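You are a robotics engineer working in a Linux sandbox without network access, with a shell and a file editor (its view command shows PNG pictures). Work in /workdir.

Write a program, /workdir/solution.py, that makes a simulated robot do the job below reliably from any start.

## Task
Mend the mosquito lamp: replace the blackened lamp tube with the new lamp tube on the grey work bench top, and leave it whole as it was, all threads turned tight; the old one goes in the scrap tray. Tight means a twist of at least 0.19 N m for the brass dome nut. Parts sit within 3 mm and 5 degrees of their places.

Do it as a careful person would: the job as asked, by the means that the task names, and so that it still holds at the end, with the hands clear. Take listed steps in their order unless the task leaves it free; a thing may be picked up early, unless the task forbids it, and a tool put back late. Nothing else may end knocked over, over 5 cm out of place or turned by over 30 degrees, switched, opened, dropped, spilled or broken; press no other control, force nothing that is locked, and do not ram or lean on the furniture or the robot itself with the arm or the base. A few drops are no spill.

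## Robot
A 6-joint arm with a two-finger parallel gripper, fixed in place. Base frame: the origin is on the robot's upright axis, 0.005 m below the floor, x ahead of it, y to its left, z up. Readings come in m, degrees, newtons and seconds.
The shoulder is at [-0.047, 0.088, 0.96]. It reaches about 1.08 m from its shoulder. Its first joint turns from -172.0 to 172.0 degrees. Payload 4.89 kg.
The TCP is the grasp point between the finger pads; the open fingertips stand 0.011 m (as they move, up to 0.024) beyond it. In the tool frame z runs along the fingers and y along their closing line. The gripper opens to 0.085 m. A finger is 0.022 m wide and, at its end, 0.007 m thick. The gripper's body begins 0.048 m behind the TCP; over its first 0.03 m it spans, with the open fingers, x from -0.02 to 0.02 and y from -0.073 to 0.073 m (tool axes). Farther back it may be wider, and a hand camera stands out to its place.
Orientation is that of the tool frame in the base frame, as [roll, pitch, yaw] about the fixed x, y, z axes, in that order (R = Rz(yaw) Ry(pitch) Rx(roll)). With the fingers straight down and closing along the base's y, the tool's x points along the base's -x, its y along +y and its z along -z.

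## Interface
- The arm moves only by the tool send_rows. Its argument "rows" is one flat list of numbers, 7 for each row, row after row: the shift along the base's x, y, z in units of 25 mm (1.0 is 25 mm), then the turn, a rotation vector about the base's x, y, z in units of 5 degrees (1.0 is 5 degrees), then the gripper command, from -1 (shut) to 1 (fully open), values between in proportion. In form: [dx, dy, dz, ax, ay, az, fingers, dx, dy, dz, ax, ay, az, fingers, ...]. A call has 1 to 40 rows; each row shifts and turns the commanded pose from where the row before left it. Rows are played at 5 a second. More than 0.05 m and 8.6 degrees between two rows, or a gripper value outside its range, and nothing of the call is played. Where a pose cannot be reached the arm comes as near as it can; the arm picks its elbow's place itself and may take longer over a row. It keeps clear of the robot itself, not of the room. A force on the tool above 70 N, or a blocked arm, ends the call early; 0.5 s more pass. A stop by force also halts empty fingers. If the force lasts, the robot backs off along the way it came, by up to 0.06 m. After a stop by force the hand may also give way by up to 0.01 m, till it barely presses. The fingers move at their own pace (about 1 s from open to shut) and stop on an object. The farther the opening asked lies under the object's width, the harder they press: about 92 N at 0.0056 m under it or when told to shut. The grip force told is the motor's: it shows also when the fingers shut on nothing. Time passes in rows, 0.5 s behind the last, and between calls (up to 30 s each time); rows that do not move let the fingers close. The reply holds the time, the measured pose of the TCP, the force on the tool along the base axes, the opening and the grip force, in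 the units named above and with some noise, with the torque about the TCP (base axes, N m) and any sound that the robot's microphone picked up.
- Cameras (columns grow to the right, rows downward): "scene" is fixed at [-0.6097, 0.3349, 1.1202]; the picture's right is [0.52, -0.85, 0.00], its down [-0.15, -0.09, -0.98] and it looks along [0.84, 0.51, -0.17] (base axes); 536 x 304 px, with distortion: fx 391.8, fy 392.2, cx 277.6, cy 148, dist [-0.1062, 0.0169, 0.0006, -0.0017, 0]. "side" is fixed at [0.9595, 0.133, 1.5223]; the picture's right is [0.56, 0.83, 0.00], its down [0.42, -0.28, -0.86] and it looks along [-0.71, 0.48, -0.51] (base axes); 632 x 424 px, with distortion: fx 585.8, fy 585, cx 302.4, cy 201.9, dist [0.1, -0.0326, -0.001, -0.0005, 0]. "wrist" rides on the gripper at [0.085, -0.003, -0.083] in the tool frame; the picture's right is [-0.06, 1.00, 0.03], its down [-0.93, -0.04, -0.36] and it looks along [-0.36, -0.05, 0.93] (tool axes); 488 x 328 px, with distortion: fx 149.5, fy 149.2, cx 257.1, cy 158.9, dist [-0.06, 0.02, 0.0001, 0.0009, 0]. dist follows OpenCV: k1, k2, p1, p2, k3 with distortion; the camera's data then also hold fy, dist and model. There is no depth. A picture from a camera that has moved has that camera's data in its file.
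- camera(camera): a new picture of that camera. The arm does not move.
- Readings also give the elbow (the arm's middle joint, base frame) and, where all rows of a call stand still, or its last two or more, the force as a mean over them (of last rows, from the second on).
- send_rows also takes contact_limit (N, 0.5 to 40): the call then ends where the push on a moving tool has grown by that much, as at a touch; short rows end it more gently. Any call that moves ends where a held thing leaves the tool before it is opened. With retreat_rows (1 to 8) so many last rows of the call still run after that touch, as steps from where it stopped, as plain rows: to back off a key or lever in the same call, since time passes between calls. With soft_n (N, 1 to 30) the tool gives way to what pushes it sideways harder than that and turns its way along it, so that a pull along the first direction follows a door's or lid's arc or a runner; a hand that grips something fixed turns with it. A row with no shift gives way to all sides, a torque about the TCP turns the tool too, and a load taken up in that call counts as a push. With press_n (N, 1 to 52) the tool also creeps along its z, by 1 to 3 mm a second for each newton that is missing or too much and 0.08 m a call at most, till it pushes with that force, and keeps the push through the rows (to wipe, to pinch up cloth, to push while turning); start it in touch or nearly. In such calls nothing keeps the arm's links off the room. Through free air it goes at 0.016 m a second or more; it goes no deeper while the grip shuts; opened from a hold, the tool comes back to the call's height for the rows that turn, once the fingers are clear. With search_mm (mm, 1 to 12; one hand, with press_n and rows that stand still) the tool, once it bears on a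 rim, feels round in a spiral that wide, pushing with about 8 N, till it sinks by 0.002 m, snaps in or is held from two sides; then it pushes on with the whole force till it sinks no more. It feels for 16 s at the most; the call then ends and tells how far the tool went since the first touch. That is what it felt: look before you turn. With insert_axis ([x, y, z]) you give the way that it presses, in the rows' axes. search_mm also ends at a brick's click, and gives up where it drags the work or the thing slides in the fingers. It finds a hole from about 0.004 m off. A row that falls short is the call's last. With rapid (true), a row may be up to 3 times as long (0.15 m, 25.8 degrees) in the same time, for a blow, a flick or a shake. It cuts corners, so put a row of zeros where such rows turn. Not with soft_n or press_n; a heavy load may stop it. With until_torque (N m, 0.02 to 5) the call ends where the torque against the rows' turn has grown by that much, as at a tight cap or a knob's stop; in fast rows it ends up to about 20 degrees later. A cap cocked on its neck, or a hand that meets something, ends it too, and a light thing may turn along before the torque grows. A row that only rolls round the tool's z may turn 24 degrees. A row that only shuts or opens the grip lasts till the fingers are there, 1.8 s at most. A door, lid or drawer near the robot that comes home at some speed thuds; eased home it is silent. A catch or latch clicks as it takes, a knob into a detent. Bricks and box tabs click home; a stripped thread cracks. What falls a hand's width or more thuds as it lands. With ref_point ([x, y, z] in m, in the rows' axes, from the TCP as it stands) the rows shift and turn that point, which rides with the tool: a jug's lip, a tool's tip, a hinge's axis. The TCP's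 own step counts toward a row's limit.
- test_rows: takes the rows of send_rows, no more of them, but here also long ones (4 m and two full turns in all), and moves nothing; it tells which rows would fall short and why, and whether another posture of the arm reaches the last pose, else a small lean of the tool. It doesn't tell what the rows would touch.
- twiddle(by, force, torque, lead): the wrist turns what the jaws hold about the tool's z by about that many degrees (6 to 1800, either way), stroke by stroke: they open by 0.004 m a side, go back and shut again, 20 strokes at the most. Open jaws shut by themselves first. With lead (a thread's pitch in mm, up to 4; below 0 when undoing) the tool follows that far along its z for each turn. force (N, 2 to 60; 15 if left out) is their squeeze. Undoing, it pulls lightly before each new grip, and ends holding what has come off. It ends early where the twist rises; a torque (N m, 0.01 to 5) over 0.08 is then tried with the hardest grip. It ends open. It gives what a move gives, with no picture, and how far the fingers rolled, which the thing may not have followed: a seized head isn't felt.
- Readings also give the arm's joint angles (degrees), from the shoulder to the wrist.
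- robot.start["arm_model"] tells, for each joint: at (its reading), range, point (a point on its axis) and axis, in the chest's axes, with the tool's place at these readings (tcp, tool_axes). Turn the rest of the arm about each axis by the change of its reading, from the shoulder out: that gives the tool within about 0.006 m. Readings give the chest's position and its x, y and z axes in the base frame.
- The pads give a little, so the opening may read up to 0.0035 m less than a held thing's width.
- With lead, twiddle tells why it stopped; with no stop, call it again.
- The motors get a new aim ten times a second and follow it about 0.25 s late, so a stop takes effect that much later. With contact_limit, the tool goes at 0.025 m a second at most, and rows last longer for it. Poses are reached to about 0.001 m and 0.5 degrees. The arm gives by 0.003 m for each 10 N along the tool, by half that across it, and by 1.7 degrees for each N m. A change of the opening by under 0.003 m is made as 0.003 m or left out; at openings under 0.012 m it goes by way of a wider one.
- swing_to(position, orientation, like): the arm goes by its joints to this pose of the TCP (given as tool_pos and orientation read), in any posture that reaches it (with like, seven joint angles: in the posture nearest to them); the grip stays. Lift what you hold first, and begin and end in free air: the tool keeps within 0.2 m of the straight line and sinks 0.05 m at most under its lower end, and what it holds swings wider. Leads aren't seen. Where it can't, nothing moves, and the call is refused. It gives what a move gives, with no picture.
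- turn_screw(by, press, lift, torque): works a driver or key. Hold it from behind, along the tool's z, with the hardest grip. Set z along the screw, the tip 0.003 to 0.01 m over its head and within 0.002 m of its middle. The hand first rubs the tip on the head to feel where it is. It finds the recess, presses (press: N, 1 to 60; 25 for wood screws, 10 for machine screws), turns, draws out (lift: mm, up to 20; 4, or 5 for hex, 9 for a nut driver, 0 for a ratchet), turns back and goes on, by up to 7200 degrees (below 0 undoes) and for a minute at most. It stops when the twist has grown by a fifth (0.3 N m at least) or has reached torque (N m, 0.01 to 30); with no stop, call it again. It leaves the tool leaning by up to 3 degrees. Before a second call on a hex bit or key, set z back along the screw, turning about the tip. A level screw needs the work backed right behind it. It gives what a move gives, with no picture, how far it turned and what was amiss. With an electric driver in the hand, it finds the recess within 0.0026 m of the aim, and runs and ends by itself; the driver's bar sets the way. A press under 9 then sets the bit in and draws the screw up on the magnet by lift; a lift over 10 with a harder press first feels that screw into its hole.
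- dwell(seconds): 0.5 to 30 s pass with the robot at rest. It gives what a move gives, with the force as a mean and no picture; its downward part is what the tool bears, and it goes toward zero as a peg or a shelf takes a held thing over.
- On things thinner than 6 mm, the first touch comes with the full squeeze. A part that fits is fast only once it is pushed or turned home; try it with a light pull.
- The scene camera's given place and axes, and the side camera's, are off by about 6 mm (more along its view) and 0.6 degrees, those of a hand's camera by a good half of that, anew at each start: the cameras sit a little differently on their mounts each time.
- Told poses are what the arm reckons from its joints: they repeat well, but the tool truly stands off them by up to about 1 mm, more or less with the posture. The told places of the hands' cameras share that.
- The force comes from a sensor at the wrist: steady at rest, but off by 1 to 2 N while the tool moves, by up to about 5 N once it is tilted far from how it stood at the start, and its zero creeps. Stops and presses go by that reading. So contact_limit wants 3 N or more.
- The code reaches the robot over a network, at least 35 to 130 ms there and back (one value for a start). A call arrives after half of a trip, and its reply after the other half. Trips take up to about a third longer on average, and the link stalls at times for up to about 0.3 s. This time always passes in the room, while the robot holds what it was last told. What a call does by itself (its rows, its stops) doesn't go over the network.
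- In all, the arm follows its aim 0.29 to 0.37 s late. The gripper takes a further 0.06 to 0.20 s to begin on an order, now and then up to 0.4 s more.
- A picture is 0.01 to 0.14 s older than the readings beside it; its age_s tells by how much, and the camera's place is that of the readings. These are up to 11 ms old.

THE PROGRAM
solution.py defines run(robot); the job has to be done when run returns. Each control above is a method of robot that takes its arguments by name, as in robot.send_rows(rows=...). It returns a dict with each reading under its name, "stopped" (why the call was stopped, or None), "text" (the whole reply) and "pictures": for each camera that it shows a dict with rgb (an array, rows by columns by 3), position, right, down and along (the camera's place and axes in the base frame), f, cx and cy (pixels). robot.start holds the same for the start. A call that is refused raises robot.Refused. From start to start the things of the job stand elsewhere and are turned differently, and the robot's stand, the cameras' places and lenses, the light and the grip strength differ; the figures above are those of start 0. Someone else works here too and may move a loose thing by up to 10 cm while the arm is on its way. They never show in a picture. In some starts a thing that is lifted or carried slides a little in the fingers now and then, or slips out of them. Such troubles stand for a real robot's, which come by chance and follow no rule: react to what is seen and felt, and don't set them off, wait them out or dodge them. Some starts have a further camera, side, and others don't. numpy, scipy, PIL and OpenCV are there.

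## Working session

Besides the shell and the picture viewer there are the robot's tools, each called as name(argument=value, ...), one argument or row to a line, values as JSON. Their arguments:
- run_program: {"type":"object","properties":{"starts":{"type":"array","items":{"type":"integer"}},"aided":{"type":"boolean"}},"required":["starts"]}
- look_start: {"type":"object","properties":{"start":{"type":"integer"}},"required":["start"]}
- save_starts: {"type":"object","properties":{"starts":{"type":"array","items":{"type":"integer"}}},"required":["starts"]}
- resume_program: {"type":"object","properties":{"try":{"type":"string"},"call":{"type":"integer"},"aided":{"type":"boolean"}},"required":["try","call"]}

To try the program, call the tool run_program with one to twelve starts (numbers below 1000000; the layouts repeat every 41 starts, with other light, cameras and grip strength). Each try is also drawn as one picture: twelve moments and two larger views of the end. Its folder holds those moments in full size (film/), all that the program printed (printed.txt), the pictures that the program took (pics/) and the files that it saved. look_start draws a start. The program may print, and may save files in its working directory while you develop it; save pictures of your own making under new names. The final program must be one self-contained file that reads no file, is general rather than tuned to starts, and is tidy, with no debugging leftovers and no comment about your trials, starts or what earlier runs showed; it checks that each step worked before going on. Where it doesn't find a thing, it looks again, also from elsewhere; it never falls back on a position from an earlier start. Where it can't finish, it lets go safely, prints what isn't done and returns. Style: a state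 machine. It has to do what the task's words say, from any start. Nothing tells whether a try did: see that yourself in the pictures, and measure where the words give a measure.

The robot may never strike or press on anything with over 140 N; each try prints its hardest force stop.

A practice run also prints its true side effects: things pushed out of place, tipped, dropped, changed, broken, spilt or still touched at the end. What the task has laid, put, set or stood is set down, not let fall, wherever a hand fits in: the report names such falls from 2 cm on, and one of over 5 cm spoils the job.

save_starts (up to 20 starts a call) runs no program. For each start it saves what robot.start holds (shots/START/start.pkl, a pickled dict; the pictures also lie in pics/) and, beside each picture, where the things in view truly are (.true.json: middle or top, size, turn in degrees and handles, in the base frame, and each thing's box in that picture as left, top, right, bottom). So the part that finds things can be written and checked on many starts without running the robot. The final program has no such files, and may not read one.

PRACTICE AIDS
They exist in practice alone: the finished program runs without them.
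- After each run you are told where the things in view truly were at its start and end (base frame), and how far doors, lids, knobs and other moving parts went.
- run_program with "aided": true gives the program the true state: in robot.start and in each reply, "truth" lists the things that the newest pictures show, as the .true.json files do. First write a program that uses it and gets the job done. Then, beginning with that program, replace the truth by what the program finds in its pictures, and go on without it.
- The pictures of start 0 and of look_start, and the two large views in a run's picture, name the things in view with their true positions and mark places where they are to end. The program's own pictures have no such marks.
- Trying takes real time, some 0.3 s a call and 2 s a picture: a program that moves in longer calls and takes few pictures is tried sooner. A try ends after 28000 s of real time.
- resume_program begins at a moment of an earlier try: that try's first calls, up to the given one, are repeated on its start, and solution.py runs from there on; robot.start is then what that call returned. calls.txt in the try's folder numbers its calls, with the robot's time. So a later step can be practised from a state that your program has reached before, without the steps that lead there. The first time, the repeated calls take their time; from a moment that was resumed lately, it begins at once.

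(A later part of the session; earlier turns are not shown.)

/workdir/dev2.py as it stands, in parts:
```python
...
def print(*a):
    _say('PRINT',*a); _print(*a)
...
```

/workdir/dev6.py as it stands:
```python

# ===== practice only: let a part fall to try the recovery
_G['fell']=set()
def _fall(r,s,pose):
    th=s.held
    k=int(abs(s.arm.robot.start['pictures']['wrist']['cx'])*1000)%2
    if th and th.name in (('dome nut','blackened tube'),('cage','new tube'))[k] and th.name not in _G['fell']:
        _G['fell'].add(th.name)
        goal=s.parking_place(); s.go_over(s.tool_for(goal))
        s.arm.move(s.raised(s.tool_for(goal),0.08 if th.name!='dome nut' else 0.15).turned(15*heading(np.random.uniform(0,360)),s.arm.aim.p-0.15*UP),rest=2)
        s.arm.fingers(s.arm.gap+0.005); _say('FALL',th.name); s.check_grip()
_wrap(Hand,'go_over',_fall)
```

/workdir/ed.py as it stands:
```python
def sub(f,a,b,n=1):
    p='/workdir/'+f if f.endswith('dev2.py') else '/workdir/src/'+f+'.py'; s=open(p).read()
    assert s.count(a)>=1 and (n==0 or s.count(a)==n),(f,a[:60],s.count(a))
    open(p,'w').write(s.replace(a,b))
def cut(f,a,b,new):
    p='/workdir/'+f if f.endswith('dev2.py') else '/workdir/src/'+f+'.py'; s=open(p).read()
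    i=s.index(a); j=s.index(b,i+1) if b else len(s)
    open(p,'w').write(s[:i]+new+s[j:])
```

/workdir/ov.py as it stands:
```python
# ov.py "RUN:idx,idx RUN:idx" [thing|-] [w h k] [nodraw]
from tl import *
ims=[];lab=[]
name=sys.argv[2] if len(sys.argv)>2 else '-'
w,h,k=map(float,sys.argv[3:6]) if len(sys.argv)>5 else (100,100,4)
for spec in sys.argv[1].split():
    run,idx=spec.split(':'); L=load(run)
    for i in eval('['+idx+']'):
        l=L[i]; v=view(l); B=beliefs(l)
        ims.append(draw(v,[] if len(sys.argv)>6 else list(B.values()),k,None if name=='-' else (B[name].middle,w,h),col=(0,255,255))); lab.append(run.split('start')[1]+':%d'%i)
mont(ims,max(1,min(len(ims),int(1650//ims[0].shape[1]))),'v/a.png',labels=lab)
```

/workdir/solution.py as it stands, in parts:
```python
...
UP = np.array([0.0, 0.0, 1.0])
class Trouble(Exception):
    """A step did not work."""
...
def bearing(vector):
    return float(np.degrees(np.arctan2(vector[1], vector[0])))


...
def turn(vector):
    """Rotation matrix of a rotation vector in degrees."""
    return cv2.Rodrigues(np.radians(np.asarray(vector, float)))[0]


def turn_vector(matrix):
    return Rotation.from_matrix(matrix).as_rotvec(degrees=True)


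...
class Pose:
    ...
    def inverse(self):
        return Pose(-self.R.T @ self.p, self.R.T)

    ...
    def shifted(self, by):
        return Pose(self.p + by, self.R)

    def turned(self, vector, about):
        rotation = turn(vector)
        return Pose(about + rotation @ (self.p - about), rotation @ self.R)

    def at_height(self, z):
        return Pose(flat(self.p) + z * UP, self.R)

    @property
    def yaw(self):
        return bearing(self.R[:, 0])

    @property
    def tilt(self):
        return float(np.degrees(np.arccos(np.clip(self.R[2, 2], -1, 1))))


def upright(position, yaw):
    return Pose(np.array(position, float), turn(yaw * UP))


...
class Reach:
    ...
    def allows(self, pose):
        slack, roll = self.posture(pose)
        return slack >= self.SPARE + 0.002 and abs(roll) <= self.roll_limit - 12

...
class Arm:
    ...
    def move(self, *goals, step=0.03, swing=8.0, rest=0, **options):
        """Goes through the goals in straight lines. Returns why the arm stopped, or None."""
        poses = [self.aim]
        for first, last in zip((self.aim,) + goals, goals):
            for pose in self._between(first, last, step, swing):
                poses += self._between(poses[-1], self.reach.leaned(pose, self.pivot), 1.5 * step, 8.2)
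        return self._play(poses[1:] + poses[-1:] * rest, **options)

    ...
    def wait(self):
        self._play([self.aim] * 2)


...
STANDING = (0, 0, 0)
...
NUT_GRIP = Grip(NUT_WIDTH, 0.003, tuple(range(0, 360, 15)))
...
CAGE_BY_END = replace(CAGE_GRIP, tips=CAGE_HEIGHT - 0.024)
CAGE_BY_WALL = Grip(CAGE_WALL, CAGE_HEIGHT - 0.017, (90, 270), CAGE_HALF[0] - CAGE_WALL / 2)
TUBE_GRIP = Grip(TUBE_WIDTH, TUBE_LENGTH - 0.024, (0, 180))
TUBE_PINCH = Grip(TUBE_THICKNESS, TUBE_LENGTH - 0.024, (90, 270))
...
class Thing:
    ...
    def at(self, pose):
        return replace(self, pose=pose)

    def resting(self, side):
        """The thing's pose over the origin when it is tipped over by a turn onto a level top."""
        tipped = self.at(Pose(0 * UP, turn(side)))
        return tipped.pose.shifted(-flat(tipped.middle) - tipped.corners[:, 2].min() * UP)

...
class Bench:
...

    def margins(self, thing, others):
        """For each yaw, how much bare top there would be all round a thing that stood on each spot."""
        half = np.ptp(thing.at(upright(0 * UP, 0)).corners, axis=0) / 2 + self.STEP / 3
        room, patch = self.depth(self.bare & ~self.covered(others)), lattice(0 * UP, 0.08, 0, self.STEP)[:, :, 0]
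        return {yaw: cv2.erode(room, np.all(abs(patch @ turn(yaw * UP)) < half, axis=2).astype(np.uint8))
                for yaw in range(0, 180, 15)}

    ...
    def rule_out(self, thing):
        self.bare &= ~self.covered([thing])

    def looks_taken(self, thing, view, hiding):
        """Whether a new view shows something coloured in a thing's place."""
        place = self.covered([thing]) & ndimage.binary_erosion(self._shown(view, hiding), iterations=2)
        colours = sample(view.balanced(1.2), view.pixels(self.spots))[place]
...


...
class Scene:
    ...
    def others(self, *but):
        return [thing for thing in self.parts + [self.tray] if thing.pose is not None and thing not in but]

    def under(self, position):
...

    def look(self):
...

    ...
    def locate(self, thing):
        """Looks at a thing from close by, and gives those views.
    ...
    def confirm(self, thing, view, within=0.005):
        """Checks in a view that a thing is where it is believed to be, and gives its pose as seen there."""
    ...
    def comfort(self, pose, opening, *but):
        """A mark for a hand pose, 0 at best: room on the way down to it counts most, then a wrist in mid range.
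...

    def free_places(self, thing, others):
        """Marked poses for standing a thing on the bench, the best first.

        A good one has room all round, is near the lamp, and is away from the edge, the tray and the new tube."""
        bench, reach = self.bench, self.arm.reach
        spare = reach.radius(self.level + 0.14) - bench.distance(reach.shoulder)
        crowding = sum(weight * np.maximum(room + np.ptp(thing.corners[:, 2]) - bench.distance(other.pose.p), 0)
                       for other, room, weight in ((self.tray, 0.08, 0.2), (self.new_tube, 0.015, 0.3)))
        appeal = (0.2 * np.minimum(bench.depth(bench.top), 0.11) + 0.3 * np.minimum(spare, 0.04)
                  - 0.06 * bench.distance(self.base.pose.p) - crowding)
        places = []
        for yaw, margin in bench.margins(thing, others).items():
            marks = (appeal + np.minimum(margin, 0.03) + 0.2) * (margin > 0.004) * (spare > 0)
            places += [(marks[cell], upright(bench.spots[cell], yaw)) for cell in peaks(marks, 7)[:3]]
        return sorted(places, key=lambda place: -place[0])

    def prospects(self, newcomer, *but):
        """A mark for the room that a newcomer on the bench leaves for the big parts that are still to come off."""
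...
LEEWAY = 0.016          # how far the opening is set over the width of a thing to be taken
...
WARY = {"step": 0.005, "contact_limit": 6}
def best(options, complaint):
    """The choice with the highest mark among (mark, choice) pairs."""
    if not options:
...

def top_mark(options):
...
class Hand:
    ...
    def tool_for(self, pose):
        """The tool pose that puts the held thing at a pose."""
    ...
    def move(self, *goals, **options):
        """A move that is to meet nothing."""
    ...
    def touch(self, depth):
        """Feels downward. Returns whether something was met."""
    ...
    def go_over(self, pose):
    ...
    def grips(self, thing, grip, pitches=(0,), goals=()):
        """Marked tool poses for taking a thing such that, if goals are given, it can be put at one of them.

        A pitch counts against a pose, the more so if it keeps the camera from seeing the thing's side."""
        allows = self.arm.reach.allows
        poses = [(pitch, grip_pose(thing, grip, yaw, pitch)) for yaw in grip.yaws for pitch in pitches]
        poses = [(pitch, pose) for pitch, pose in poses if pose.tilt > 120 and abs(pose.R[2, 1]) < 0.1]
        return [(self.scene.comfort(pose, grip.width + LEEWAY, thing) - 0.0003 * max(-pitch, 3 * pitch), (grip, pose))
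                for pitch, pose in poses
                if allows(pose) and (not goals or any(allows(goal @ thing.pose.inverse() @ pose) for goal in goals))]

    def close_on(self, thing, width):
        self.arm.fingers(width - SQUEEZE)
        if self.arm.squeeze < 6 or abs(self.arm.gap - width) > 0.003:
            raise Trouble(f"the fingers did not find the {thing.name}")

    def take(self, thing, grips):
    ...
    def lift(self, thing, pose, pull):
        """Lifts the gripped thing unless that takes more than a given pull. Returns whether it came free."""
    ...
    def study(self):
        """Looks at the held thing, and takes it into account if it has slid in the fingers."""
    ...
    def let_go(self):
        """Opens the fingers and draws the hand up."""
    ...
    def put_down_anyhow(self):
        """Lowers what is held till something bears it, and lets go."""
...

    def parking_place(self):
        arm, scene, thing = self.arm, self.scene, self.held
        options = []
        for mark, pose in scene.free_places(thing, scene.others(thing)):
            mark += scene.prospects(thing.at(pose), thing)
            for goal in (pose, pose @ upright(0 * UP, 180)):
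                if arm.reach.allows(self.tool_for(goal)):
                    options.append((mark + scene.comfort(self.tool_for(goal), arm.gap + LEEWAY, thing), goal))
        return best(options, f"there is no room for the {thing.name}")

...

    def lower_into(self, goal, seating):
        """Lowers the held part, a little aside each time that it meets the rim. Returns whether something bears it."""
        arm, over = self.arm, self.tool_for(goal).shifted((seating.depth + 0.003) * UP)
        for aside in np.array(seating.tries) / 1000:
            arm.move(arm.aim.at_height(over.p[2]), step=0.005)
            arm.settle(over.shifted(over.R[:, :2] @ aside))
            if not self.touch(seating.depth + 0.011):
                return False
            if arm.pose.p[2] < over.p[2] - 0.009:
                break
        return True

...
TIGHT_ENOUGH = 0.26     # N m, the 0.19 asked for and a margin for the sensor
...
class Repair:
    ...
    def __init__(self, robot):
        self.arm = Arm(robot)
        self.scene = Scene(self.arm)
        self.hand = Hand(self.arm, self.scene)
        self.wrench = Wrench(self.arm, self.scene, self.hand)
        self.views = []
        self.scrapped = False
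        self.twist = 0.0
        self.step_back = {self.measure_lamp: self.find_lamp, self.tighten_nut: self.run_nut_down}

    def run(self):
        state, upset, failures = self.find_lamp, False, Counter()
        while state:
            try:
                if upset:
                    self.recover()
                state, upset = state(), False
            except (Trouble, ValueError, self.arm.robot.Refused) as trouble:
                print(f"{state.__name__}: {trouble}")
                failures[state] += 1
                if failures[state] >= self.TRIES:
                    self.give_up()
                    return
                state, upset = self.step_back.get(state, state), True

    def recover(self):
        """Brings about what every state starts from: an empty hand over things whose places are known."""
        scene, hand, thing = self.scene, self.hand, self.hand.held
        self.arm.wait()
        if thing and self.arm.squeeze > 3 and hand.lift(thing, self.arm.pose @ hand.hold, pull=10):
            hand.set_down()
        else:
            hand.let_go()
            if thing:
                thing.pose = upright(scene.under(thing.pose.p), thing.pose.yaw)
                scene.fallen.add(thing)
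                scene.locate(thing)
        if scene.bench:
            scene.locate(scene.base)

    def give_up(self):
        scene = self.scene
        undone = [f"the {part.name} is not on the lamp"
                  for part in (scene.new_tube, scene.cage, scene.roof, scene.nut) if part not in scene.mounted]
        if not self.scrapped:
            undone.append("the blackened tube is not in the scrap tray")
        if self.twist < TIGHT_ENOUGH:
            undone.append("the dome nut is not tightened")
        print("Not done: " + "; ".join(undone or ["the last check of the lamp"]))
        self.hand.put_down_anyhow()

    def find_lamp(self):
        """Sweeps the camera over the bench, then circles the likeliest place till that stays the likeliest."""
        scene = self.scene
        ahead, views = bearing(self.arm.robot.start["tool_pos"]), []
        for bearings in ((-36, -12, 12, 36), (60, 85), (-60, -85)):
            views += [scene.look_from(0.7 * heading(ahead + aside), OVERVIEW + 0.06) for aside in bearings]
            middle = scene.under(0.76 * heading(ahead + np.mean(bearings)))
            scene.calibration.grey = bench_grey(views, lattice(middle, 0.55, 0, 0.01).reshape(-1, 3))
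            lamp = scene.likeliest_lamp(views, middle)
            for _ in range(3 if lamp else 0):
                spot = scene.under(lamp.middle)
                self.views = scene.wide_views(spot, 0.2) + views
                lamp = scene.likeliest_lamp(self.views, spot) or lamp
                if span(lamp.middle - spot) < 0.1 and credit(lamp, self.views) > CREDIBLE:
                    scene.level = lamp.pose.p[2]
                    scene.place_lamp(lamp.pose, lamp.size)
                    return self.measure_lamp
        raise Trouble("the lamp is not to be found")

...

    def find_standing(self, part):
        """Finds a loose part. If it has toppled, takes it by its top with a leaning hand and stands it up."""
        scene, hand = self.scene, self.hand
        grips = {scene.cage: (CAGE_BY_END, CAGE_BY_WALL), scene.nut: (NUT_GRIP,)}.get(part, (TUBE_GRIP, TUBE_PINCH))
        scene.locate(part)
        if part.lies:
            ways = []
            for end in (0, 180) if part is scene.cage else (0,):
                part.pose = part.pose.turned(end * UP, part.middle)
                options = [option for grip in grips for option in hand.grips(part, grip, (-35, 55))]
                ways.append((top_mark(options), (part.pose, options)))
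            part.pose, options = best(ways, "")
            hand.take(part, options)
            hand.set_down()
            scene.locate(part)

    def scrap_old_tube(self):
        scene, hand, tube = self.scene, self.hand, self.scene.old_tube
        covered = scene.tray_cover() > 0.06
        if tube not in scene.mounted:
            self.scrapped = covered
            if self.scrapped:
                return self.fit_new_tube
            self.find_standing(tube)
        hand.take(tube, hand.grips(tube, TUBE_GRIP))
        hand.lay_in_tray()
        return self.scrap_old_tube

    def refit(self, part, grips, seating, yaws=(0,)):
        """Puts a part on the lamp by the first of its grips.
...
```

```bash
cd /workdir && for s in 10 5; do echo == $s; sed -n '/FALL dome/,/STATE remove_roof/p;/FALL black/,/STATE fit_new/p;/STATE fit_nut/,/STATE run_nut/p' runs/050_start$s/dev.txt | grep -v "lamp base\|STATE\|cover\|scrap tray" | cut -c1-175 | head -52; done
```

```text
== 10
 277.5 #133 FALL dome nut
 277.5 #133 PRINT remove_nut: the dome nut slipped out
 302.4 #146   recognise dome nut pic 24 5 0.62/0.00@0 0.61/0.00@2 0.61/0.00@6 0.61/0.00@6 NONE
 333.1 #158   recognise dome nut pic 30 6 0.67/0.00@0 0.65/0.00@1 0.64/0.00@2 0.62/0.00@3 NONE
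 371.2 #170   recognise dome nut pic 36 6 0.57/0.84@0 0.52/0.75@7 0.51/0.74@6 0.49/0.78@6 ERR[0.8 -2.0 -3.1] yaw 0.0 tilt 0.0/86
 415.9 #180   recognise dome nut pic 41 5 0.63/0.78@0 0.53/0.70@5 0.53/0.70@4 0.53/0.70@5 ERR[-0.1 0.1 0.9] yaw 0.0 tilt 87.0/86
 578.7 #244 FALL blackened tube
 578.7 #244 PRINT scrap_old_tube: the blackened tube slipped out
 603.9 #257   recognise blackened tube pic 59 5 0.67/0.43@0 0.56/0.06@161 0.52/0.15@157 0.52/0.10@163 ERR[0.8 0.0 0.3] yaw -0.4 tilt 92.0/92
 653.9 #267   recognise blackened tube pic 64 5 0.62/0.44@0 0.58/0.11@162 0.57/0.11@162 0.56/0.10@165 ERR[0.5 0.0 0.3] yaw -0.5 tilt 92.0/92
 720.7 #285   recognise blackened tube pic 73 5 0.62/0.44@0 0.61/0.10@163 0.57/0.10@163 0.54/0.07@154 ERR[0.6 0.2 0.3] yaw -0.1 tilt 92.0/92
 720.7 #285   take blackened tube mark -77 pitch 57
 761.7 #288   confirm blackened tube pic 74 0.59 0.60/0.50@0 0.40/0.36@14 d [-0.5 -0.2] 0.2 ERR[0.1 0.2 0.3] yaw 0.0 tilt 92.0/92
 762.8 #290       stop stopped in row 15: the force on the tool changed by as much as was ask [0.1, -0.1, 1.0] z 0.0309 
 766.3 #290 PRINT scrap_old_tube: the hand met something on its way
 810.1 #311   recognise blackened tube pic 83 5 0.63/0.42@0 0.60/0.10@162 0.56/0.10@166 0.56/0.10@163 ERR[0.5 0.0 0.3] yaw -0.3 tilt 92.0/92
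 810.1 #311   take blackened tube mark -118 pitch 57
 851.1 #314   confirm blackened tube pic 84 0.59 0.60/0.51@0 0.40/0.48@17 d [-0.3 -0.1] 0.3 ERR[0.2 0.1 0.3] yaw -0.1 tilt 92.0/92
 852.5 #316       stop stopped in row 15: the force on the tool changed by as much as was ask [0.8, 0.2, 0.1] z 0.0307 
 856.0 #316 PRINT scrap_old_tube: the hand met something on its way
 899.9 #337   recognise blackened tube pic 93 5 0.63/0.42@0 0.53/0.22@132 0.52/0.30@6 0.49/0.30@7 ERR[0.6 0.0 0.3] yaw -0.3 tilt 92.0/92
 899.9 #337   take blackened tube mark -132 pitch -37
 944.9 #340   confirm blackened tube pic 94 0.56 0.56/0.37@0 0.45/0.33@13 d [-0.2 -0.2] 0.3 ERR[0.4 0.0 0.3] yaw -0.0 tilt 92.0/92
 958.1 #347   close blackened tube gap-w -0.1 18.6 [ 0.33 -0.47  0.02] j6 -114
 970.5 #351   study blackened tube pic 95 0.61 0.65 0.61 0.57 0.57 0.56 0.51 0.48 ERR[-0.5 -0.2 1.3] yaw -0.2 tilt 8.2/8 
 978.6 #353       stop stopped in row 21: the force on the tool changed by as much as was ask [-0.1, 0.2, 0.3] z 0.0908 
 983.3 #353     touch True bottom 0.6
 987.8 #356   confirm blackened tube pic 96 0.47 0.52/0.04@0 0.49/0.05@9 d [-0.6 0.2] 0.1 ERR[-0.9 -0.6 0.0] yaw 0.1 tilt 0.0/0
 995.9 #360   recognise blackened tube pic 98 2 0.64/0.26@0 0.51/0.19@132 0.51/0.28@0 0.49/0.21@2 ERR[-0.2 -0.1 0.0] yaw 0.8 tilt 0.0/0
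 995.9 #360   take blackened tube mark -6 pitch 0
1005.8 #363   confirm blackened tube pic 99 0.68 0.68/0.40@0 d [-0.3 0.2] -0.2 ERR[-0.4 0.1 0.0] yaw 0.6 tilt 0.0/0
1017.2 #369   close blackened tube gap-w -0.1 18.8 [-0.08 -0.94 -0.24] j6 60
1027.5 #373   study blackened tube pic 100 0.61 0.62 0.55 0.52 0.51 0.44 0.44 0.44 ERR[0.3 -0.2 -0.1] yaw 1.3 tilt 24.9/25 
1038.7 #376       stop stopped in row 15: the force on the tool changed by as much as was ask [0.2, -0.6, 0.7] z 0.0911 
1042.3 #376     touch True bottom 7.2
1276.1 #486   recognise dome nut pic 128 5 0.63/0.81@0 0.52/0.71@5 0.52/0.71@5 0.51/0.72@4 ERR[0.1 0.0 0.9] yaw 0.0 tilt 87.0/86
1276.1 #486   take dome nut mark -155 pitch -32
1297.6 #489   confirm dome nut pic 129 0.69 0.69/0.97@0 d [0.3 0.4] 0.0 ERR[0.4 0.5 0.9] yaw 0.0 tilt 87.0/86
1298.7 #491       stop stopped in row 17: the force on the tool changed by as much as was ask [-0.2, 0.5, 0.4] z 0.0402 
1302.7 #491 PRINT fit_nut: the hand met something on its way
1339.3 #508   recognise dome nut pic 136 5 0.63/0.79@0 0.51/0.72@5 0.51/0.81@1 0.51/0.72@5 ERR[-0.1 0.4 0.9] yaw 0.0 tilt 87.0/86
1339.3 #508   take dome nut mark -158 pitch 52
1364.5 #511   confirm dome nut pic 137 0.59 0.59/0.94@0 0.35/0.84@7 d [0.2 -0.4] 0.0 ERR[0.0 -0.0 0.9] yaw 0.0 tilt 87.0/86
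1365.6 #513       stop stopped in row 9: the force on the tool changed by as much as was aske [-1.3, -2.1, 2.0] z 0.0502 
1367.9 #513 PRINT fit_nut: the hand met something on its way
1403.4 #530   recognise dome nut pic 144 5 0.65/0.78@0 0.52/0.68@4 0.52/0.68@4 0.52/0.68@4 ERR[-0.4 0.2 0.9] yaw 0.0 tilt 87.0/86
1403.4 #530   take dome nut mark -156 pitch 52
1429.8 #533   confirm dome nut pic 145 0.59 0.59/0.91@0 0.38/0.70@6 d [0.5 -0.1] 0.0 ERR[0.1 0.1 0.9] yaw 0.0 tilt 87.0/86
1430.9 #535       stop stopped in row 9: the force on the tool changed by as much as was aske [-1.4, -1.4, 0.8] z 0.0484 
1433.2 #535 PRINT fit_nut: the hand met something on its way
1469.3 #552   recognise dome nut pic 152 5 0.67/0.82@0 0.58/0.00@193 0.52/0.00@200 0.52/0.00@200 ERR[-0.1 0.1 0.9] yaw 0.0 tilt 87.0/86
1469.3 #552   take dome nut mark -191 pitch 52
== 5
 303.9 #146 FALL dome nut
 303.9 #146 PRINT remove_nut: the dome nut slipped out
 330.0 #159   recognise dome nut pic 24 5 0.69/0.98@0 0.61/0.92@5 0.61/0.92@5 0.61/0.92@5 ERR[1.5 1.0 1.2] yaw 0.0 tilt 87.0/86
 368.6 #169   recognise dome nut pic 29 5 0.72/0.90@0 0.55/0.86@5 0.51/0.78@6 0.42/0.85@6 ERR[1.1 0.7 1.2] yaw 0.0 tilt 87.0/86
 537.4 #229 FALL blackened tube
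 537.4 #229 PRINT scrap_old_tube: the blackened tube slipped out
 563.7 #242   recognise blackened tube pic 47 5 0.74/0.41@0 0.68/0.51@9 0.63/0.05@126 0.63/0.09@125 ERR[0.2 1.1 0.1] yaw 0.9 tilt 92.0/92
 614.8 #252   recognise blackened tube pic 52 5 0.73/0.45@0 0.68/0.49@7 0.64/0.40@16 0.61/0.57@23 ERR[0.0 1.1 0.1] yaw 0.9 tilt 92.0/92
 684.5 #270   recognise blackened tube pic 61 5 0.73/0.45@0 0.69/0.50@7 0.64/0.40@16 0.61/0.54@19 ERR[-0.2 1.2 0.1] yaw 0.9 tilt 92.0/92
 684.5 #270   take blackened tube mark -198 pitch 57
 723.2 #272       stop stopped in row 21: the force on the tool changed by as much as was ask [2.7, 0.5, 1.1] z 0.1142 
 728.0 #272 PRINT scrap_old_tube: the hand met something on its way
 772.1 #293   recognise blackened tube pic 70 5 0.74/0.46@0 0.67/0.52@7 0.63/0.41@16 0.61/0.54@19 ERR[0.1 1.2 0.1] yaw 0.7 tilt 92.0/92
 772.1 #293   take blackened tube mark -214 pitch -37
 809.4 #295       stop stopped in row 24: the force on the tool changed by as much as was ask [2.4, 0.6, 1.5] z 0.1041 
 814.8 #295 PRINT scrap_old_tube: the hand met something on its way
 860.7 #316   recognise blackened tube pic 79 5 0.73/0.43@0 0.67/0.49@6 0.63/0.37@16 0.61/0.55@23 ERR[-0.1 1.1 0.1] yaw 0.8 tilt 92.0/92
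 860.7 #316   take blackened tube mark -238 pitch 57
 899.3 #318       stop stopped in row 22: the force on the tool changed by as much as was ask [2.7, 0.1, 0.4] z 0.1110 
 904.3 #318 PRINT scrap_old_tube: the hand met something on its way
 948.8 #339   recognise blackened tube pic 88 5 0.73/0.46@0 0.68/0.50@6 0.64/0.40@15 0.61/0.42@4 ERR[-0.1 1.1 0.1] yaw 0.9 tilt 92.0/92
 948.8 #339   take blackened tube mark -255 pitch -37
 986.1 #341       stop stopped in row 25: the force on the tool changed by as much as was ask [2.5, -0.3, 0.3] z 0.1023 
 991.6 #341 PRINT scrap_old_tube: the hand met something on its way
1037.6 #362   recognise blackened tube pic 97 5 0.73/0.46@0 0.67/0.51@7 0.63/0.39@16 0.60/0.42@5 ERR[-0.0 1.0 0.1] yaw 1.0 tilt 92.0/92
1037.6 #362   take blackened tube mark -278 pitch 57
1076.3 #364       stop stopped in row 22: the force on the tool changed by as much as was ask [3.0, -0.4, 1.6] z 0.1114 
1081.2 #364 PRINT scrap_old_tube: the hand met something on its way
1085.7 #368 END [('p base', [0.415, 0.675, 0.819], -19.0, 0), ('p tube', [0.323, 0.791, 0.787], -130.0, 0), ('p tube', [0.394, 0.682, 0.806], -19.0, 0), ('p cage', [0.27, 0.62
```

```bash
cd /workdir && sed -n '/FALL black/,/STATE fit_new/p' runs/050_start4/dev.txt | grep -v "lamp base\|STATE\|cover\|scrap tray" | cut -c1-175 | head -8;  sed -n '/FALL dome/,/STATE remove_roof/p;/FALL black/,/STATE fit_new/p;/STATE fit_nut/,/STATE run_nut/p' runs/050_start7/dev.txt | grep -v "lamp base\|STATE\|cover\|scrap tray\|stop" | cut -c1-175 | head -32;  sed -n '/FALL dome/,/STATE remove_roof/p' runs/050_start[249]/dev.txt | grep recognise.dome| cut -c1-175; sed -n '/1469.3/,$p' runs/050_start10/dev.txt | grep -v "STATE" | cut -c1-150 | head -24
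```

```text
 491.7 #213 FALL blackened tube
 491.7 #213 PRINT scrap_old_tube: the blackened tube slipped out
 516.8 #226   recognise blackened tube pic 47 5 0.54/0.44@0 0.48/0.31@8 0.44/0.31@6 0.43/0.54@8 ERR[-1.5 0.7 -0.6] yaw 1.8 tilt 92.0/92
 567.7 #236   recognise blackened tube pic 52 5 0.57/0.46@0 0.48/0.32@7 0.45/0.56@8 0.45/0.30@7 ERR[-1.0 0.8 -0.6] yaw 1.0 tilt 92.0/92
 634.6 #254   recognise blackened tube pic 61 5 0.56/0.47@0 0.48/0.31@8 0.45/0.32@6 0.45/0.57@8 ERR[-0.9 0.7 -0.6] yaw 0.7 tilt 92.0/92
 634.6 #254   take blackened tube mark -120 pitch -37
 674.7 #257   confirm blackened tube pic 62 0.09 0.12/0.99@0 0.11/0.94@26 FAILED ERR[-0.9 0.7 -0.6] yaw 0.7 tilt 92.0/92
 674.7 #257 PRINT scrap_old_tube: the blackened tube is not where it was
 315.2 #148 FALL dome nut
 315.2 #148 PRINT remove_nut: the dome nut slipped out
 340.7 #161   recognise dome nut pic 24 5 0.57/0.24@0 0.57/0.24@0 0.57/0.24@0 0.57/0.24@0 ERR[0.1 0.9 -1.1] yaw 0.0 tilt 0.0/180
 507.8 #226 FALL blackened tube
 507.8 #226 PRINT scrap_old_tube: the blackened tube slipped out
 534.4 #239   recognise blackened tube pic 42 5 0.62/0.40@0 0.49/0.50@7 0.48/0.47@8 0.47/0.38@19 ERR[0.1 1.7 0.1] yaw -2.0 tilt 92.0/92
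 585.6 #249   recognise blackened tube pic 47 5 0.64/0.35@0 0.54/0.26@8 0.52/0.42@8 0.51/0.48@7 ERR[0.2 1.8 0.1] yaw -2.1 tilt 92.0/92
 655.3 #267   recognise blackened tube pic 56 5 0.63/0.34@0 0.55/0.26@8 0.52/0.47@7 0.51/0.45@8 ERR[0.3 1.9 0.1] yaw -2.1 tilt 92.0/92
 655.3 #267   take blackened tube mark -26 pitch 57
 700.3 #270   confirm blackened tube pic 57 0.61 0.63/0.77@0 0.46/0.44@13 d [0.8 -0.6] 1.2 ERR[0.1 1.0 0.1] yaw -0.9 tilt 92.0/92
 713.5 #277   close blackened tube gap-w -0.1 16.3 [-3.09  0.87  1.63] j6 -27
 725.8 #281   study blackened tube pic 58 0.77 0.80 0.79 0.74 0.48 0.45 0.48 0.48 ERR[0.1 -0.0 1.2] yaw -0.1 tilt 0.1/0 
 739.2 #283     touch True bottom 1.3
 743.8 #286   confirm blackened tube pic 59 0.68 0.68/0.57@0 0.38/0.30@8 d [0.0 0.8] 0.1 ERR[0.3 0.4 0.3] yaw -0.1 tilt 0.0/0
 752.9 #290   recognise blackened tube pic 61 2 0.65/0.28@0 0.45/0.22@5 0.37/0.27@65 0.36/0.19@1 ERR[-0.4 -0.0 0.3] yaw 1.2 tilt 0.0/0
 752.9 #290   take blackened tube mark -0 pitch 0
 761.3 #293   confirm blackened tube pic 62 0.68 0.68/0.45@0 0.40/0.42@8 d [0.3 -0.2] -0.1 ERR[-0.1 -0.2 0.3] yaw 1.0 tilt 0.0/0
 774.3 #300   close blackened tube gap-w -0.1 16.4 [-0.98  0.67  0.68] j6 -4
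 784.8 #304   study blackened tube pic 63 0.68 0.70 0.71 0.69 0.67 0.64 0.51 0.51 ERR[-0.4 0.0 -0.2] yaw 1.3 tilt 25.1/25 
 799.9 #307     touch True bottom 7.6
1053.0 #426   recognise dome nut pic 91 5 0.60/0.26@0 0.60/0.27@0 0.60/0.26@1 0.60/0.26@1 ERR[-0.6 0.2 -1.1] yaw 0.0 tilt 0.0/180
1053.0 #426   take dome nut mark -2 pitch 0
1080.8 #429   confirm dome nut pic 92 0.62 0.63/0.89@0 0.30/0.59@7 d [-0.6 1.3] 0.0 ERR[-1.2 1.5 -1.1] yaw 0.0 tilt 0.0/180
1090.4 #433   close dome nut gap-w 0.5 20.9 [-1.18  0.04 -0.61] j6 -46
1101.7 #438   study dome nut pic 93 0.50 0.63 0.61 0.38 0.39 0.39 0.48 0.46 ERR[0.2 1.0 -0.5] yaw 0.0 tilt 0.2/180 
1105.2 #441   study dome nut pic 94 0.61 0.71 0.70 0.29 0.40 0.40 0.51 0.51 ERR[0.4 1.3 -0.3] yaw 0.0 tilt 0.2/180 
1113.7 #447     touch True bottom 160.1 seat [0.6 0.3 6.1]
1116.2 #448     press [-1.78 -0.28  3.66] [0.7 0.3 6.1]
1133.2 #449     search [-1.27  0.29  2.73] [-0.5 -1.3 6.3]
1139.8 #453   study dome nut pic 95 0.50 0.58 0.56 0.32 0.36 0.36 0.32 0.49 ERR[1.2 1.8 -0.5] yaw 0.0 tilt 0.4/180 
1143.3 #456   study dome nut pic 96 0.54 0.65 0.63 0.31 0.38 0.40 0.56 0.57 ERR[0.2 1.9 -0.9] yaw 0.0 tilt 0.4/180 
1151.6 #462     touch True bottom 160.2 seat [0.0 -0.1 6.2]
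 342.0 #157   recognise dome nut pic 24 5 0.58/0.00@0 0.49/0.00@8 0.48/0.31@96 0.42/0.22@102 NONE
 377.7 #169   recognise dome nut pic 30 6 0.69/0.00@0 0.67/0.00@234 0.66/0.00@240 0.66/0.00@239 NONE
 415.0 #181   recognise dome nut pic 36 6 0.66/0.00@0 0.66/0.00@0 0.66/0.00@0 0.66/0.00@0 NONE
 415.0 #181   recognise dome nut pic 36 5 0.58/0.00@0 0.49/0.00@8 0.48/0.31@96 0.42/0.22@102 ERR[-1009.6 648.5 735.2] yaw 0.0 tilt 0.0/86
 466.7 #191   recognise dome nut pic 41 5 0.30/0.92@0 0.27/0.91@8 0.26/0.93@72 0.25/0.93@38 NONE
 466.7 #191   recognise dome nut pic 41 5 0.30/0.92@0 0.27/0.91@8 0.26/0.93@72 0.25/0.93@38 ERR[-1008.1 654.6 735.2] yaw 0.0 tilt 0.0/86
 492.1 #201   recognise dome nut pic 46 5 0.28/0.92@0 0.28/0.94@29 0.26/0.92@8 0.26/0.91@6 NONE
 492.1 #201   recognise dome nut pic 46 5 0.28/0.92@0 0.28/0.94@29 0.26/0.92@8 0.26/0.91@6 ERR[-1008.7 650.8 735.2] yaw 0.0 tilt 0.0/86
 516.7 #211   recognise dome nut pic 51 5 0.66/0.00@0 0.47/0.00@8 0.44/0.00@4 0.28/0.92@139 NONE
 516.7 #211   recognise dome nut pic 51 5 0.66/0.00@0 0.47/0.00@8 0.44/0.00@4 0.28/0.92@139 ERR[-1007.8 655.8 735.2] yaw 0.0 tilt 0.0/86
 548.2 #221   recognise dome nut pic 56 5 0.30/0.92@0 0.27/0.94@20 0.26/0.92@9 0.24/0.94@76 ERR[-1007.8 656.1 735.2] yaw 0.0 tilt 0.0/86
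 283.5 #134   recognise dome nut pic 24 5 0.68/0.91@0 0.46/0.86@6 0.46/0.86@6 0.46/0.85@4 ERR[-0.4 -0.6 0.5] yaw 0.0 tilt 87.0/86
 316.3 #144   recognise dome nut pic 29 5 0.62/0.85@0 0.46/0.85@4 0.46/0.85@4 0.44/0.84@4 ERR[-0.5 -0.7 0.5] yaw 0.0 tilt 87.0/86
 322.9 #154   recognise dome nut pic 24 5 0.65/0.44@0 0.65/0.44@0 0.65/0.44@0 0.65/0.44@0 ERR[-0.4 -0.0 -2.1] yaw 0.0 tilt 0.0/180
 358.4 #164   recognise dome nut pic 29 5 0.58/0.24@0 0.58/0.24@0 0.57/0.24@0 0.57/0.24@0 ERR[1.0 -0.2 -2.1] yaw 0.0 tilt 0.0/180
1469.3 #552   recognise dome nut pic 152 5 0.67/0.82@0 0.58/0.00@193 0.52/0.00@200 0.52/0.00@200 ERR[-0.1 0.1 0.9] yaw 0.0 tilt 87.0/86
1469.3 #552   take dome nut mark -191 pitch 52
1497.0 #555   confirm dome nut pic 153 0.53 0.53/0.97@0 0.35/0.88@6 d [0.2 0.0] 0.0 ERR[0.0 0.1 0.9] yaw 0.0 tilt 87.0/86
1498.1 #557       stop stopped in row 8: the force on the tool changed by as much as was aske [-0.2, -0.9, 0.2] z 0.0487 
1500.3 #557 PRINT fit_nut: the hand met something on its way
1514.4 #564   recognise lamp base pic 155 2 0.70/0.96@0 0.36/0.89@29 0.33/0.89@27 0.30/0.93@0 ERR[0.3 0.6 -0.2] yaw -4.3 tilt 0.0/0
1536.3 #574   recognise dome nut pic 160 5 0.62/0.74@0 0.57/0.00@193 0.52/0.75@1 0.51/0.00@194 ERR[-0.1 0.3 0.9] yaw 0.0 tilt 87.0/86
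1536.3 #574   take dome nut mark -193 pitch -32
1556.2 #577   confirm dome nut pic 161 0.68 0.68/0.97@0 d [0.5 0.3] 0.0 ERR[0.4 0.6 0.9] yaw 0.0 tilt 87.0/86
1568.8 #584   close dome nut gap-w 0.3 18.5 [-0.15  0.1   0.14] j6 -115
1581.1 #589   study dome nut pic 162 0.72 0.72 0.63 0.34 0.39 0.39 0.42 0.39 ERR[0.3 -0.2 0.9] yaw 0.0 tilt 2.7/2 
1589.2 #591       stop stopped in row 22: the force on the tool changed by as much as was ask [1.7, -1.4, -2.3] z 0.0271 
1594.1 #591     touch True bottom 1.3
1599.4 #594   confirm dome nut pic 163 0.60 0.61/0.98@0 d [0.2 0.7] 0.0 ERR[0.2 0.4 -0.1] yaw 0.0 tilt 0.0/0
1608.0 #598   recognise dome nut pic 165 2 0.60/0.64@0 0.57/0.64@0 ERR[-0.8 -0.1 -0.1] yaw 0.0 tilt 0.0/0
1608.0 #598   take dome nut mark -13 pitch 0
1619.5 #601   confirm dome nut pic 166 0.75 0.76/0.97@0 d [0.2 0.4] 0.0 ERR[-0.6 0.3 -0.1] yaw 0.0 tilt 0.0/0
1628.2 #605   close dome nut gap-w 0.3 23.1 [ 0.28 -0.77  0.12] j6 70
1638.4 #610   study dome nut pic 167 0.66 0.67 0.68 0.34 0.32 0.21 0.24 0.27 ERR[0.1 -0.1 -0.7] yaw 0.0 tilt 0.2/0 
1638.4 #610   confirm lamp base pic 167 0.66 0.66/0.97@0 0.36/0.80@30 d [0.1 0.4] 0.4 ERR[0.3 0.4 -0.2] yaw -3.9 tilt 0.0/0
1642.0 #613   study dome nut pic 168 0.68 0.68 0.68 0.28 0.31 0.54 0.41 0.41 ERR[0.0 0.1 -0.0] yaw 0.0 tilt 0.1/0 
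1644.5 #616       stop stopped in row 12: the force on the tool changed by as much as was ask [-1.8, -3.4, -1.8] z 0.1700 
1647.5 #616     touch True bottom 143.8 seat [-0.5 -0.0 -1.3]
1649.8 #617     press [-2.17 -4.6   3.87] [-0.6 -0.0 -1.3]
```

```bash
cd /workdir && python ov.py "050_start4:62 050_start7:24,57 050_start10:94" - 0 0 1.6 && python - <<'E'
from ed import *
sub('g_search','''    def margins(self, thing, others):
        """For each yaw, how much bare top there would be all round a thing that stood on each spot."""
        half = np.ptp(thing.at(upright(0 * UP, 0)).corners, axis=0) / 2 + self.STEP / 3''','''    def margins(self, thing, others, side):
        """For each yaw, how much bare top there would be all round a thing that rested on each spot."""
        half = np.ptp(thing.at(thing.resting(side)).corners, axis=0) / 2 + self.STEP / 3''')
sub('h_scene','''    def free_places(self, thing, others):
        """Marked poses for standing a thing on the bench, the best first.''','''    def free_places(self, thing, others, side=STANDING):
        """Marked places for a thing on the bench, the best first.''')
sub('h_scene','bench.margins(thing, others)','bench.margins(thing, others, side)')
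sub('h_scene','''        return [thing for thing in self.parts + [self.tray] if thing.pose is not None and thing not in but]''','''        left_out = {thing.name for thing in but}
        return [thing for thing in self.parts + [self.tray] if thing.pose is not None and thing.name not in left_out]''')
cut('i_hand','''        allows = self.arm.reach.allows
''','''    def close_on''','''        allows, options = self.arm.reach.allows, []
        for pose in (grip_pose(thing, grip, yaw, pitch) for yaw in grip.yaws for pitch in pitches):
            ends = [goal @ thing.pose.inverse() @ pose for goal in goals] or [pose]
            if pose.tilt > 120 and abs(pose.R[2, 1]) < 0.1 and allows(pose) and any(map(allows, ends)):
                lean = max(-pose.R[2, 0], 3 * pose.R[2, 0])
                options.append((self.scene.comfort(pose, grip.width + LEEWAY, thing) - 0.018 * lean, (grip, pose)))
        return options

''')
cut('i_hand','''    def parking_place(self):''','''    def lower_into''','''    def parking_place(self, side, outlook):
        arm, scene, thing = self.arm, self.scene, self.held
        options, rest = [], thing.resting(side)
        for mark, place in scene.free_places(thing, scene.others(thing), side):
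            mark += scene.prospects(thing.at(place @ rest), thing)
            for goal in (place @ rest, place @ upright(0 * UP, 180) @ rest):
                if arm.reach.allows(self.tool_for(goal)):
                    room = scene.comfort(self.tool_for(goal), arm.gap + LEEWAY, thing)
                    options.append((mark + room + outlook(thing.at(goal)), goal))
        return best(options, f"there is no room for the {thing.name}")

    def set_down(self, side=STANDING, outlook=lambda placed: 0.0):
        """Puts the held thing on a free place of the bench; outlook marks a place for what is to follow there."""
        scene, thing, goal = self.scene, self.held, self.parking_place(side, outlook)
        self.go_over(self.tool_for(goal))
        if scene.bench.looks_taken(thing.at(goal), self.study(), scene.others()):
            scene.bench.rule_out(thing.at(goal))
            raise Trouble(f"something stands where the {thing.name} was to go")
        self.move(self.tool_for(goal).shifted(0.02 * UP), **WARY)
        met = self.touch(0.07)
        if thing.pose.p[2] > goal.p[2] + 0.004:
            self.study()
        if not met or thing.pose.p[2] > goal.p[2] + 0.007:
            scene.bench.rule_out(thing)
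            raise Trouble(f"the {thing.name} did not come to rest on the bench")
        thing.pose = Pose(thing.pose.p, turn(turn_vector(thing.pose.R @ goal.R.T) * UP) @ goal.R).at_height(goal.p[2])
        self.let_go()
        thing.pose = scene.confirm(thing, scene.look(), within=0.007)

''')
cut('j_job','''    def find_standing(self, part):''','''    def scrap_old_tube''','''    def find_standing(self, part):
        """Finds a loose part. If it has toppled, takes it by its top with a leaning hand and stands it up.

        One that lies too cramped for that is first laid on a free place."""
        scene, hand = self.scene, self.hand
        grips = {scene.cage: (CAGE_BY_END, CAGE_BY_WALL), scene.nut: (NUT_GRIP,)}.get(part, (TUBE_GRIP, TUBE_PINCH))

        def options(lying, pitches=(-35, 55)):
            return [option for grip in grips for option in hand.grips(lying, grip, pitches)]

        def ease(lying):
            return top_mark(options(lying))

        scene.locate(part)
        if not part.lies:
            return
        if part is scene.cage:
            part.pose = max(part, part.at(part.pose.turned(180 * UP, part.middle)), key=ease).pose
        from_above = options(part, (-110, -90, -70, 70, 90, 110))
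        if top_mark(from_above) > ease(part) + 0.04:
            side = turn_vector(turn(-bearing(part.pose.R[:, 2]) * UP) @ part.pose.R)
            hand.take(part, from_above)
            hand.set_down(side, ease)
            scene.locate(part)
        hand.take(part, options(part))
        hand.set_down()
        scene.locate(part)

''')
cut('j_job','''                if failures[state] >= self.TRIES:''','''    def find_lamp''','''                if failures[state] >= self.TRIES:
                    self.give_up()
                    return
                state, upset = self.step_back.get(state, state), True

    def empty_hand(self):
        """Sets down what is still held. Returns the thing that has left the fingers instead, if there is one."""
        hand, thing = self.hand, self.hand.held
        self.arm.wait()
        if thing and self.arm.squeeze > 3 and hand.lift(thing, self.arm.pose @ hand.hold, pull=10):
            hand.set_down(thing.side if hand.hold.tilt < 120 else STANDING)
            return None
        hand.let_go()
        return thing

    def recover(self):
        """Brings about what every state starts from: an empty hand over things whose places are known."""
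        scene, lost = self.scene, self.empty_hand()
        if lost:
            lost.pose = upright(scene.under(lost.middle), lost.pose.yaw)
            scene.fallen.add(lost)
            scene.locate(lost)
        if scene.bench:
            scene.locate(scene.base)

    def give_up(self):
        scene = self.scene
        try:
            self.empty_hand()
        except self.mishaps:
            self.hand.put_down_anyhow()
        undone = [f"the {part.name} is not on the lamp"
                  for part in (scene.new_tube, scene.cage, scene.roof, scene.nut) if part not in scene.mounted]
        if not self.scrapped:
            undone.append("the blackened tube is not in the scrap tray")
        if self.twist < TIGHT_ENOUGH:
            undone.append("the dome nut is not tightened")
        print("Not done: " + "; ".join(undone or ["the last check of the lamp"]))

''')
sub('j_job','except (Trouble, ValueError, self.arm.robot.Refused) as trouble','except self.mishaps as trouble')
sub('j_job','''        self.views = []
        self.scrapped''','''        self.mishaps = (Trouble, ValueError, robot.Refused)
        self.views = []
        self.scrapped''')
sub('j_job','''            side = turn_vector(turn(-bearing(part.pose.R[:, 2]) * UP) @ part.pose.R)
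            hand.take(part, from_above)
            hand.set_down(side, ease)''','''            hand.take(part, from_above)
            hand.set_down(part.side, ease)''')
sub('d_things','''    @property
    def corners(self):''','''    @property
    def side(self):
        """The turn that tips the upright thing onto the side that is down now."""
        return turn_vector(turn(-bearing(self.pose.R[:, 2]) * UP) @ self.pose.R)

    @property
    def corners(self):''')
E
sed -i 's/s.parking_place()/s.parking_place(STANDING,lambda p:0)/; s/k=int(abs.*/k=KK/' dev6.py; awk 'length>120' src/*.py; (cat src/*.py dev2.py dev6.py; echo KK=1) > solution.py && python -c "import solution" && echo ok
```

```text
ok
```

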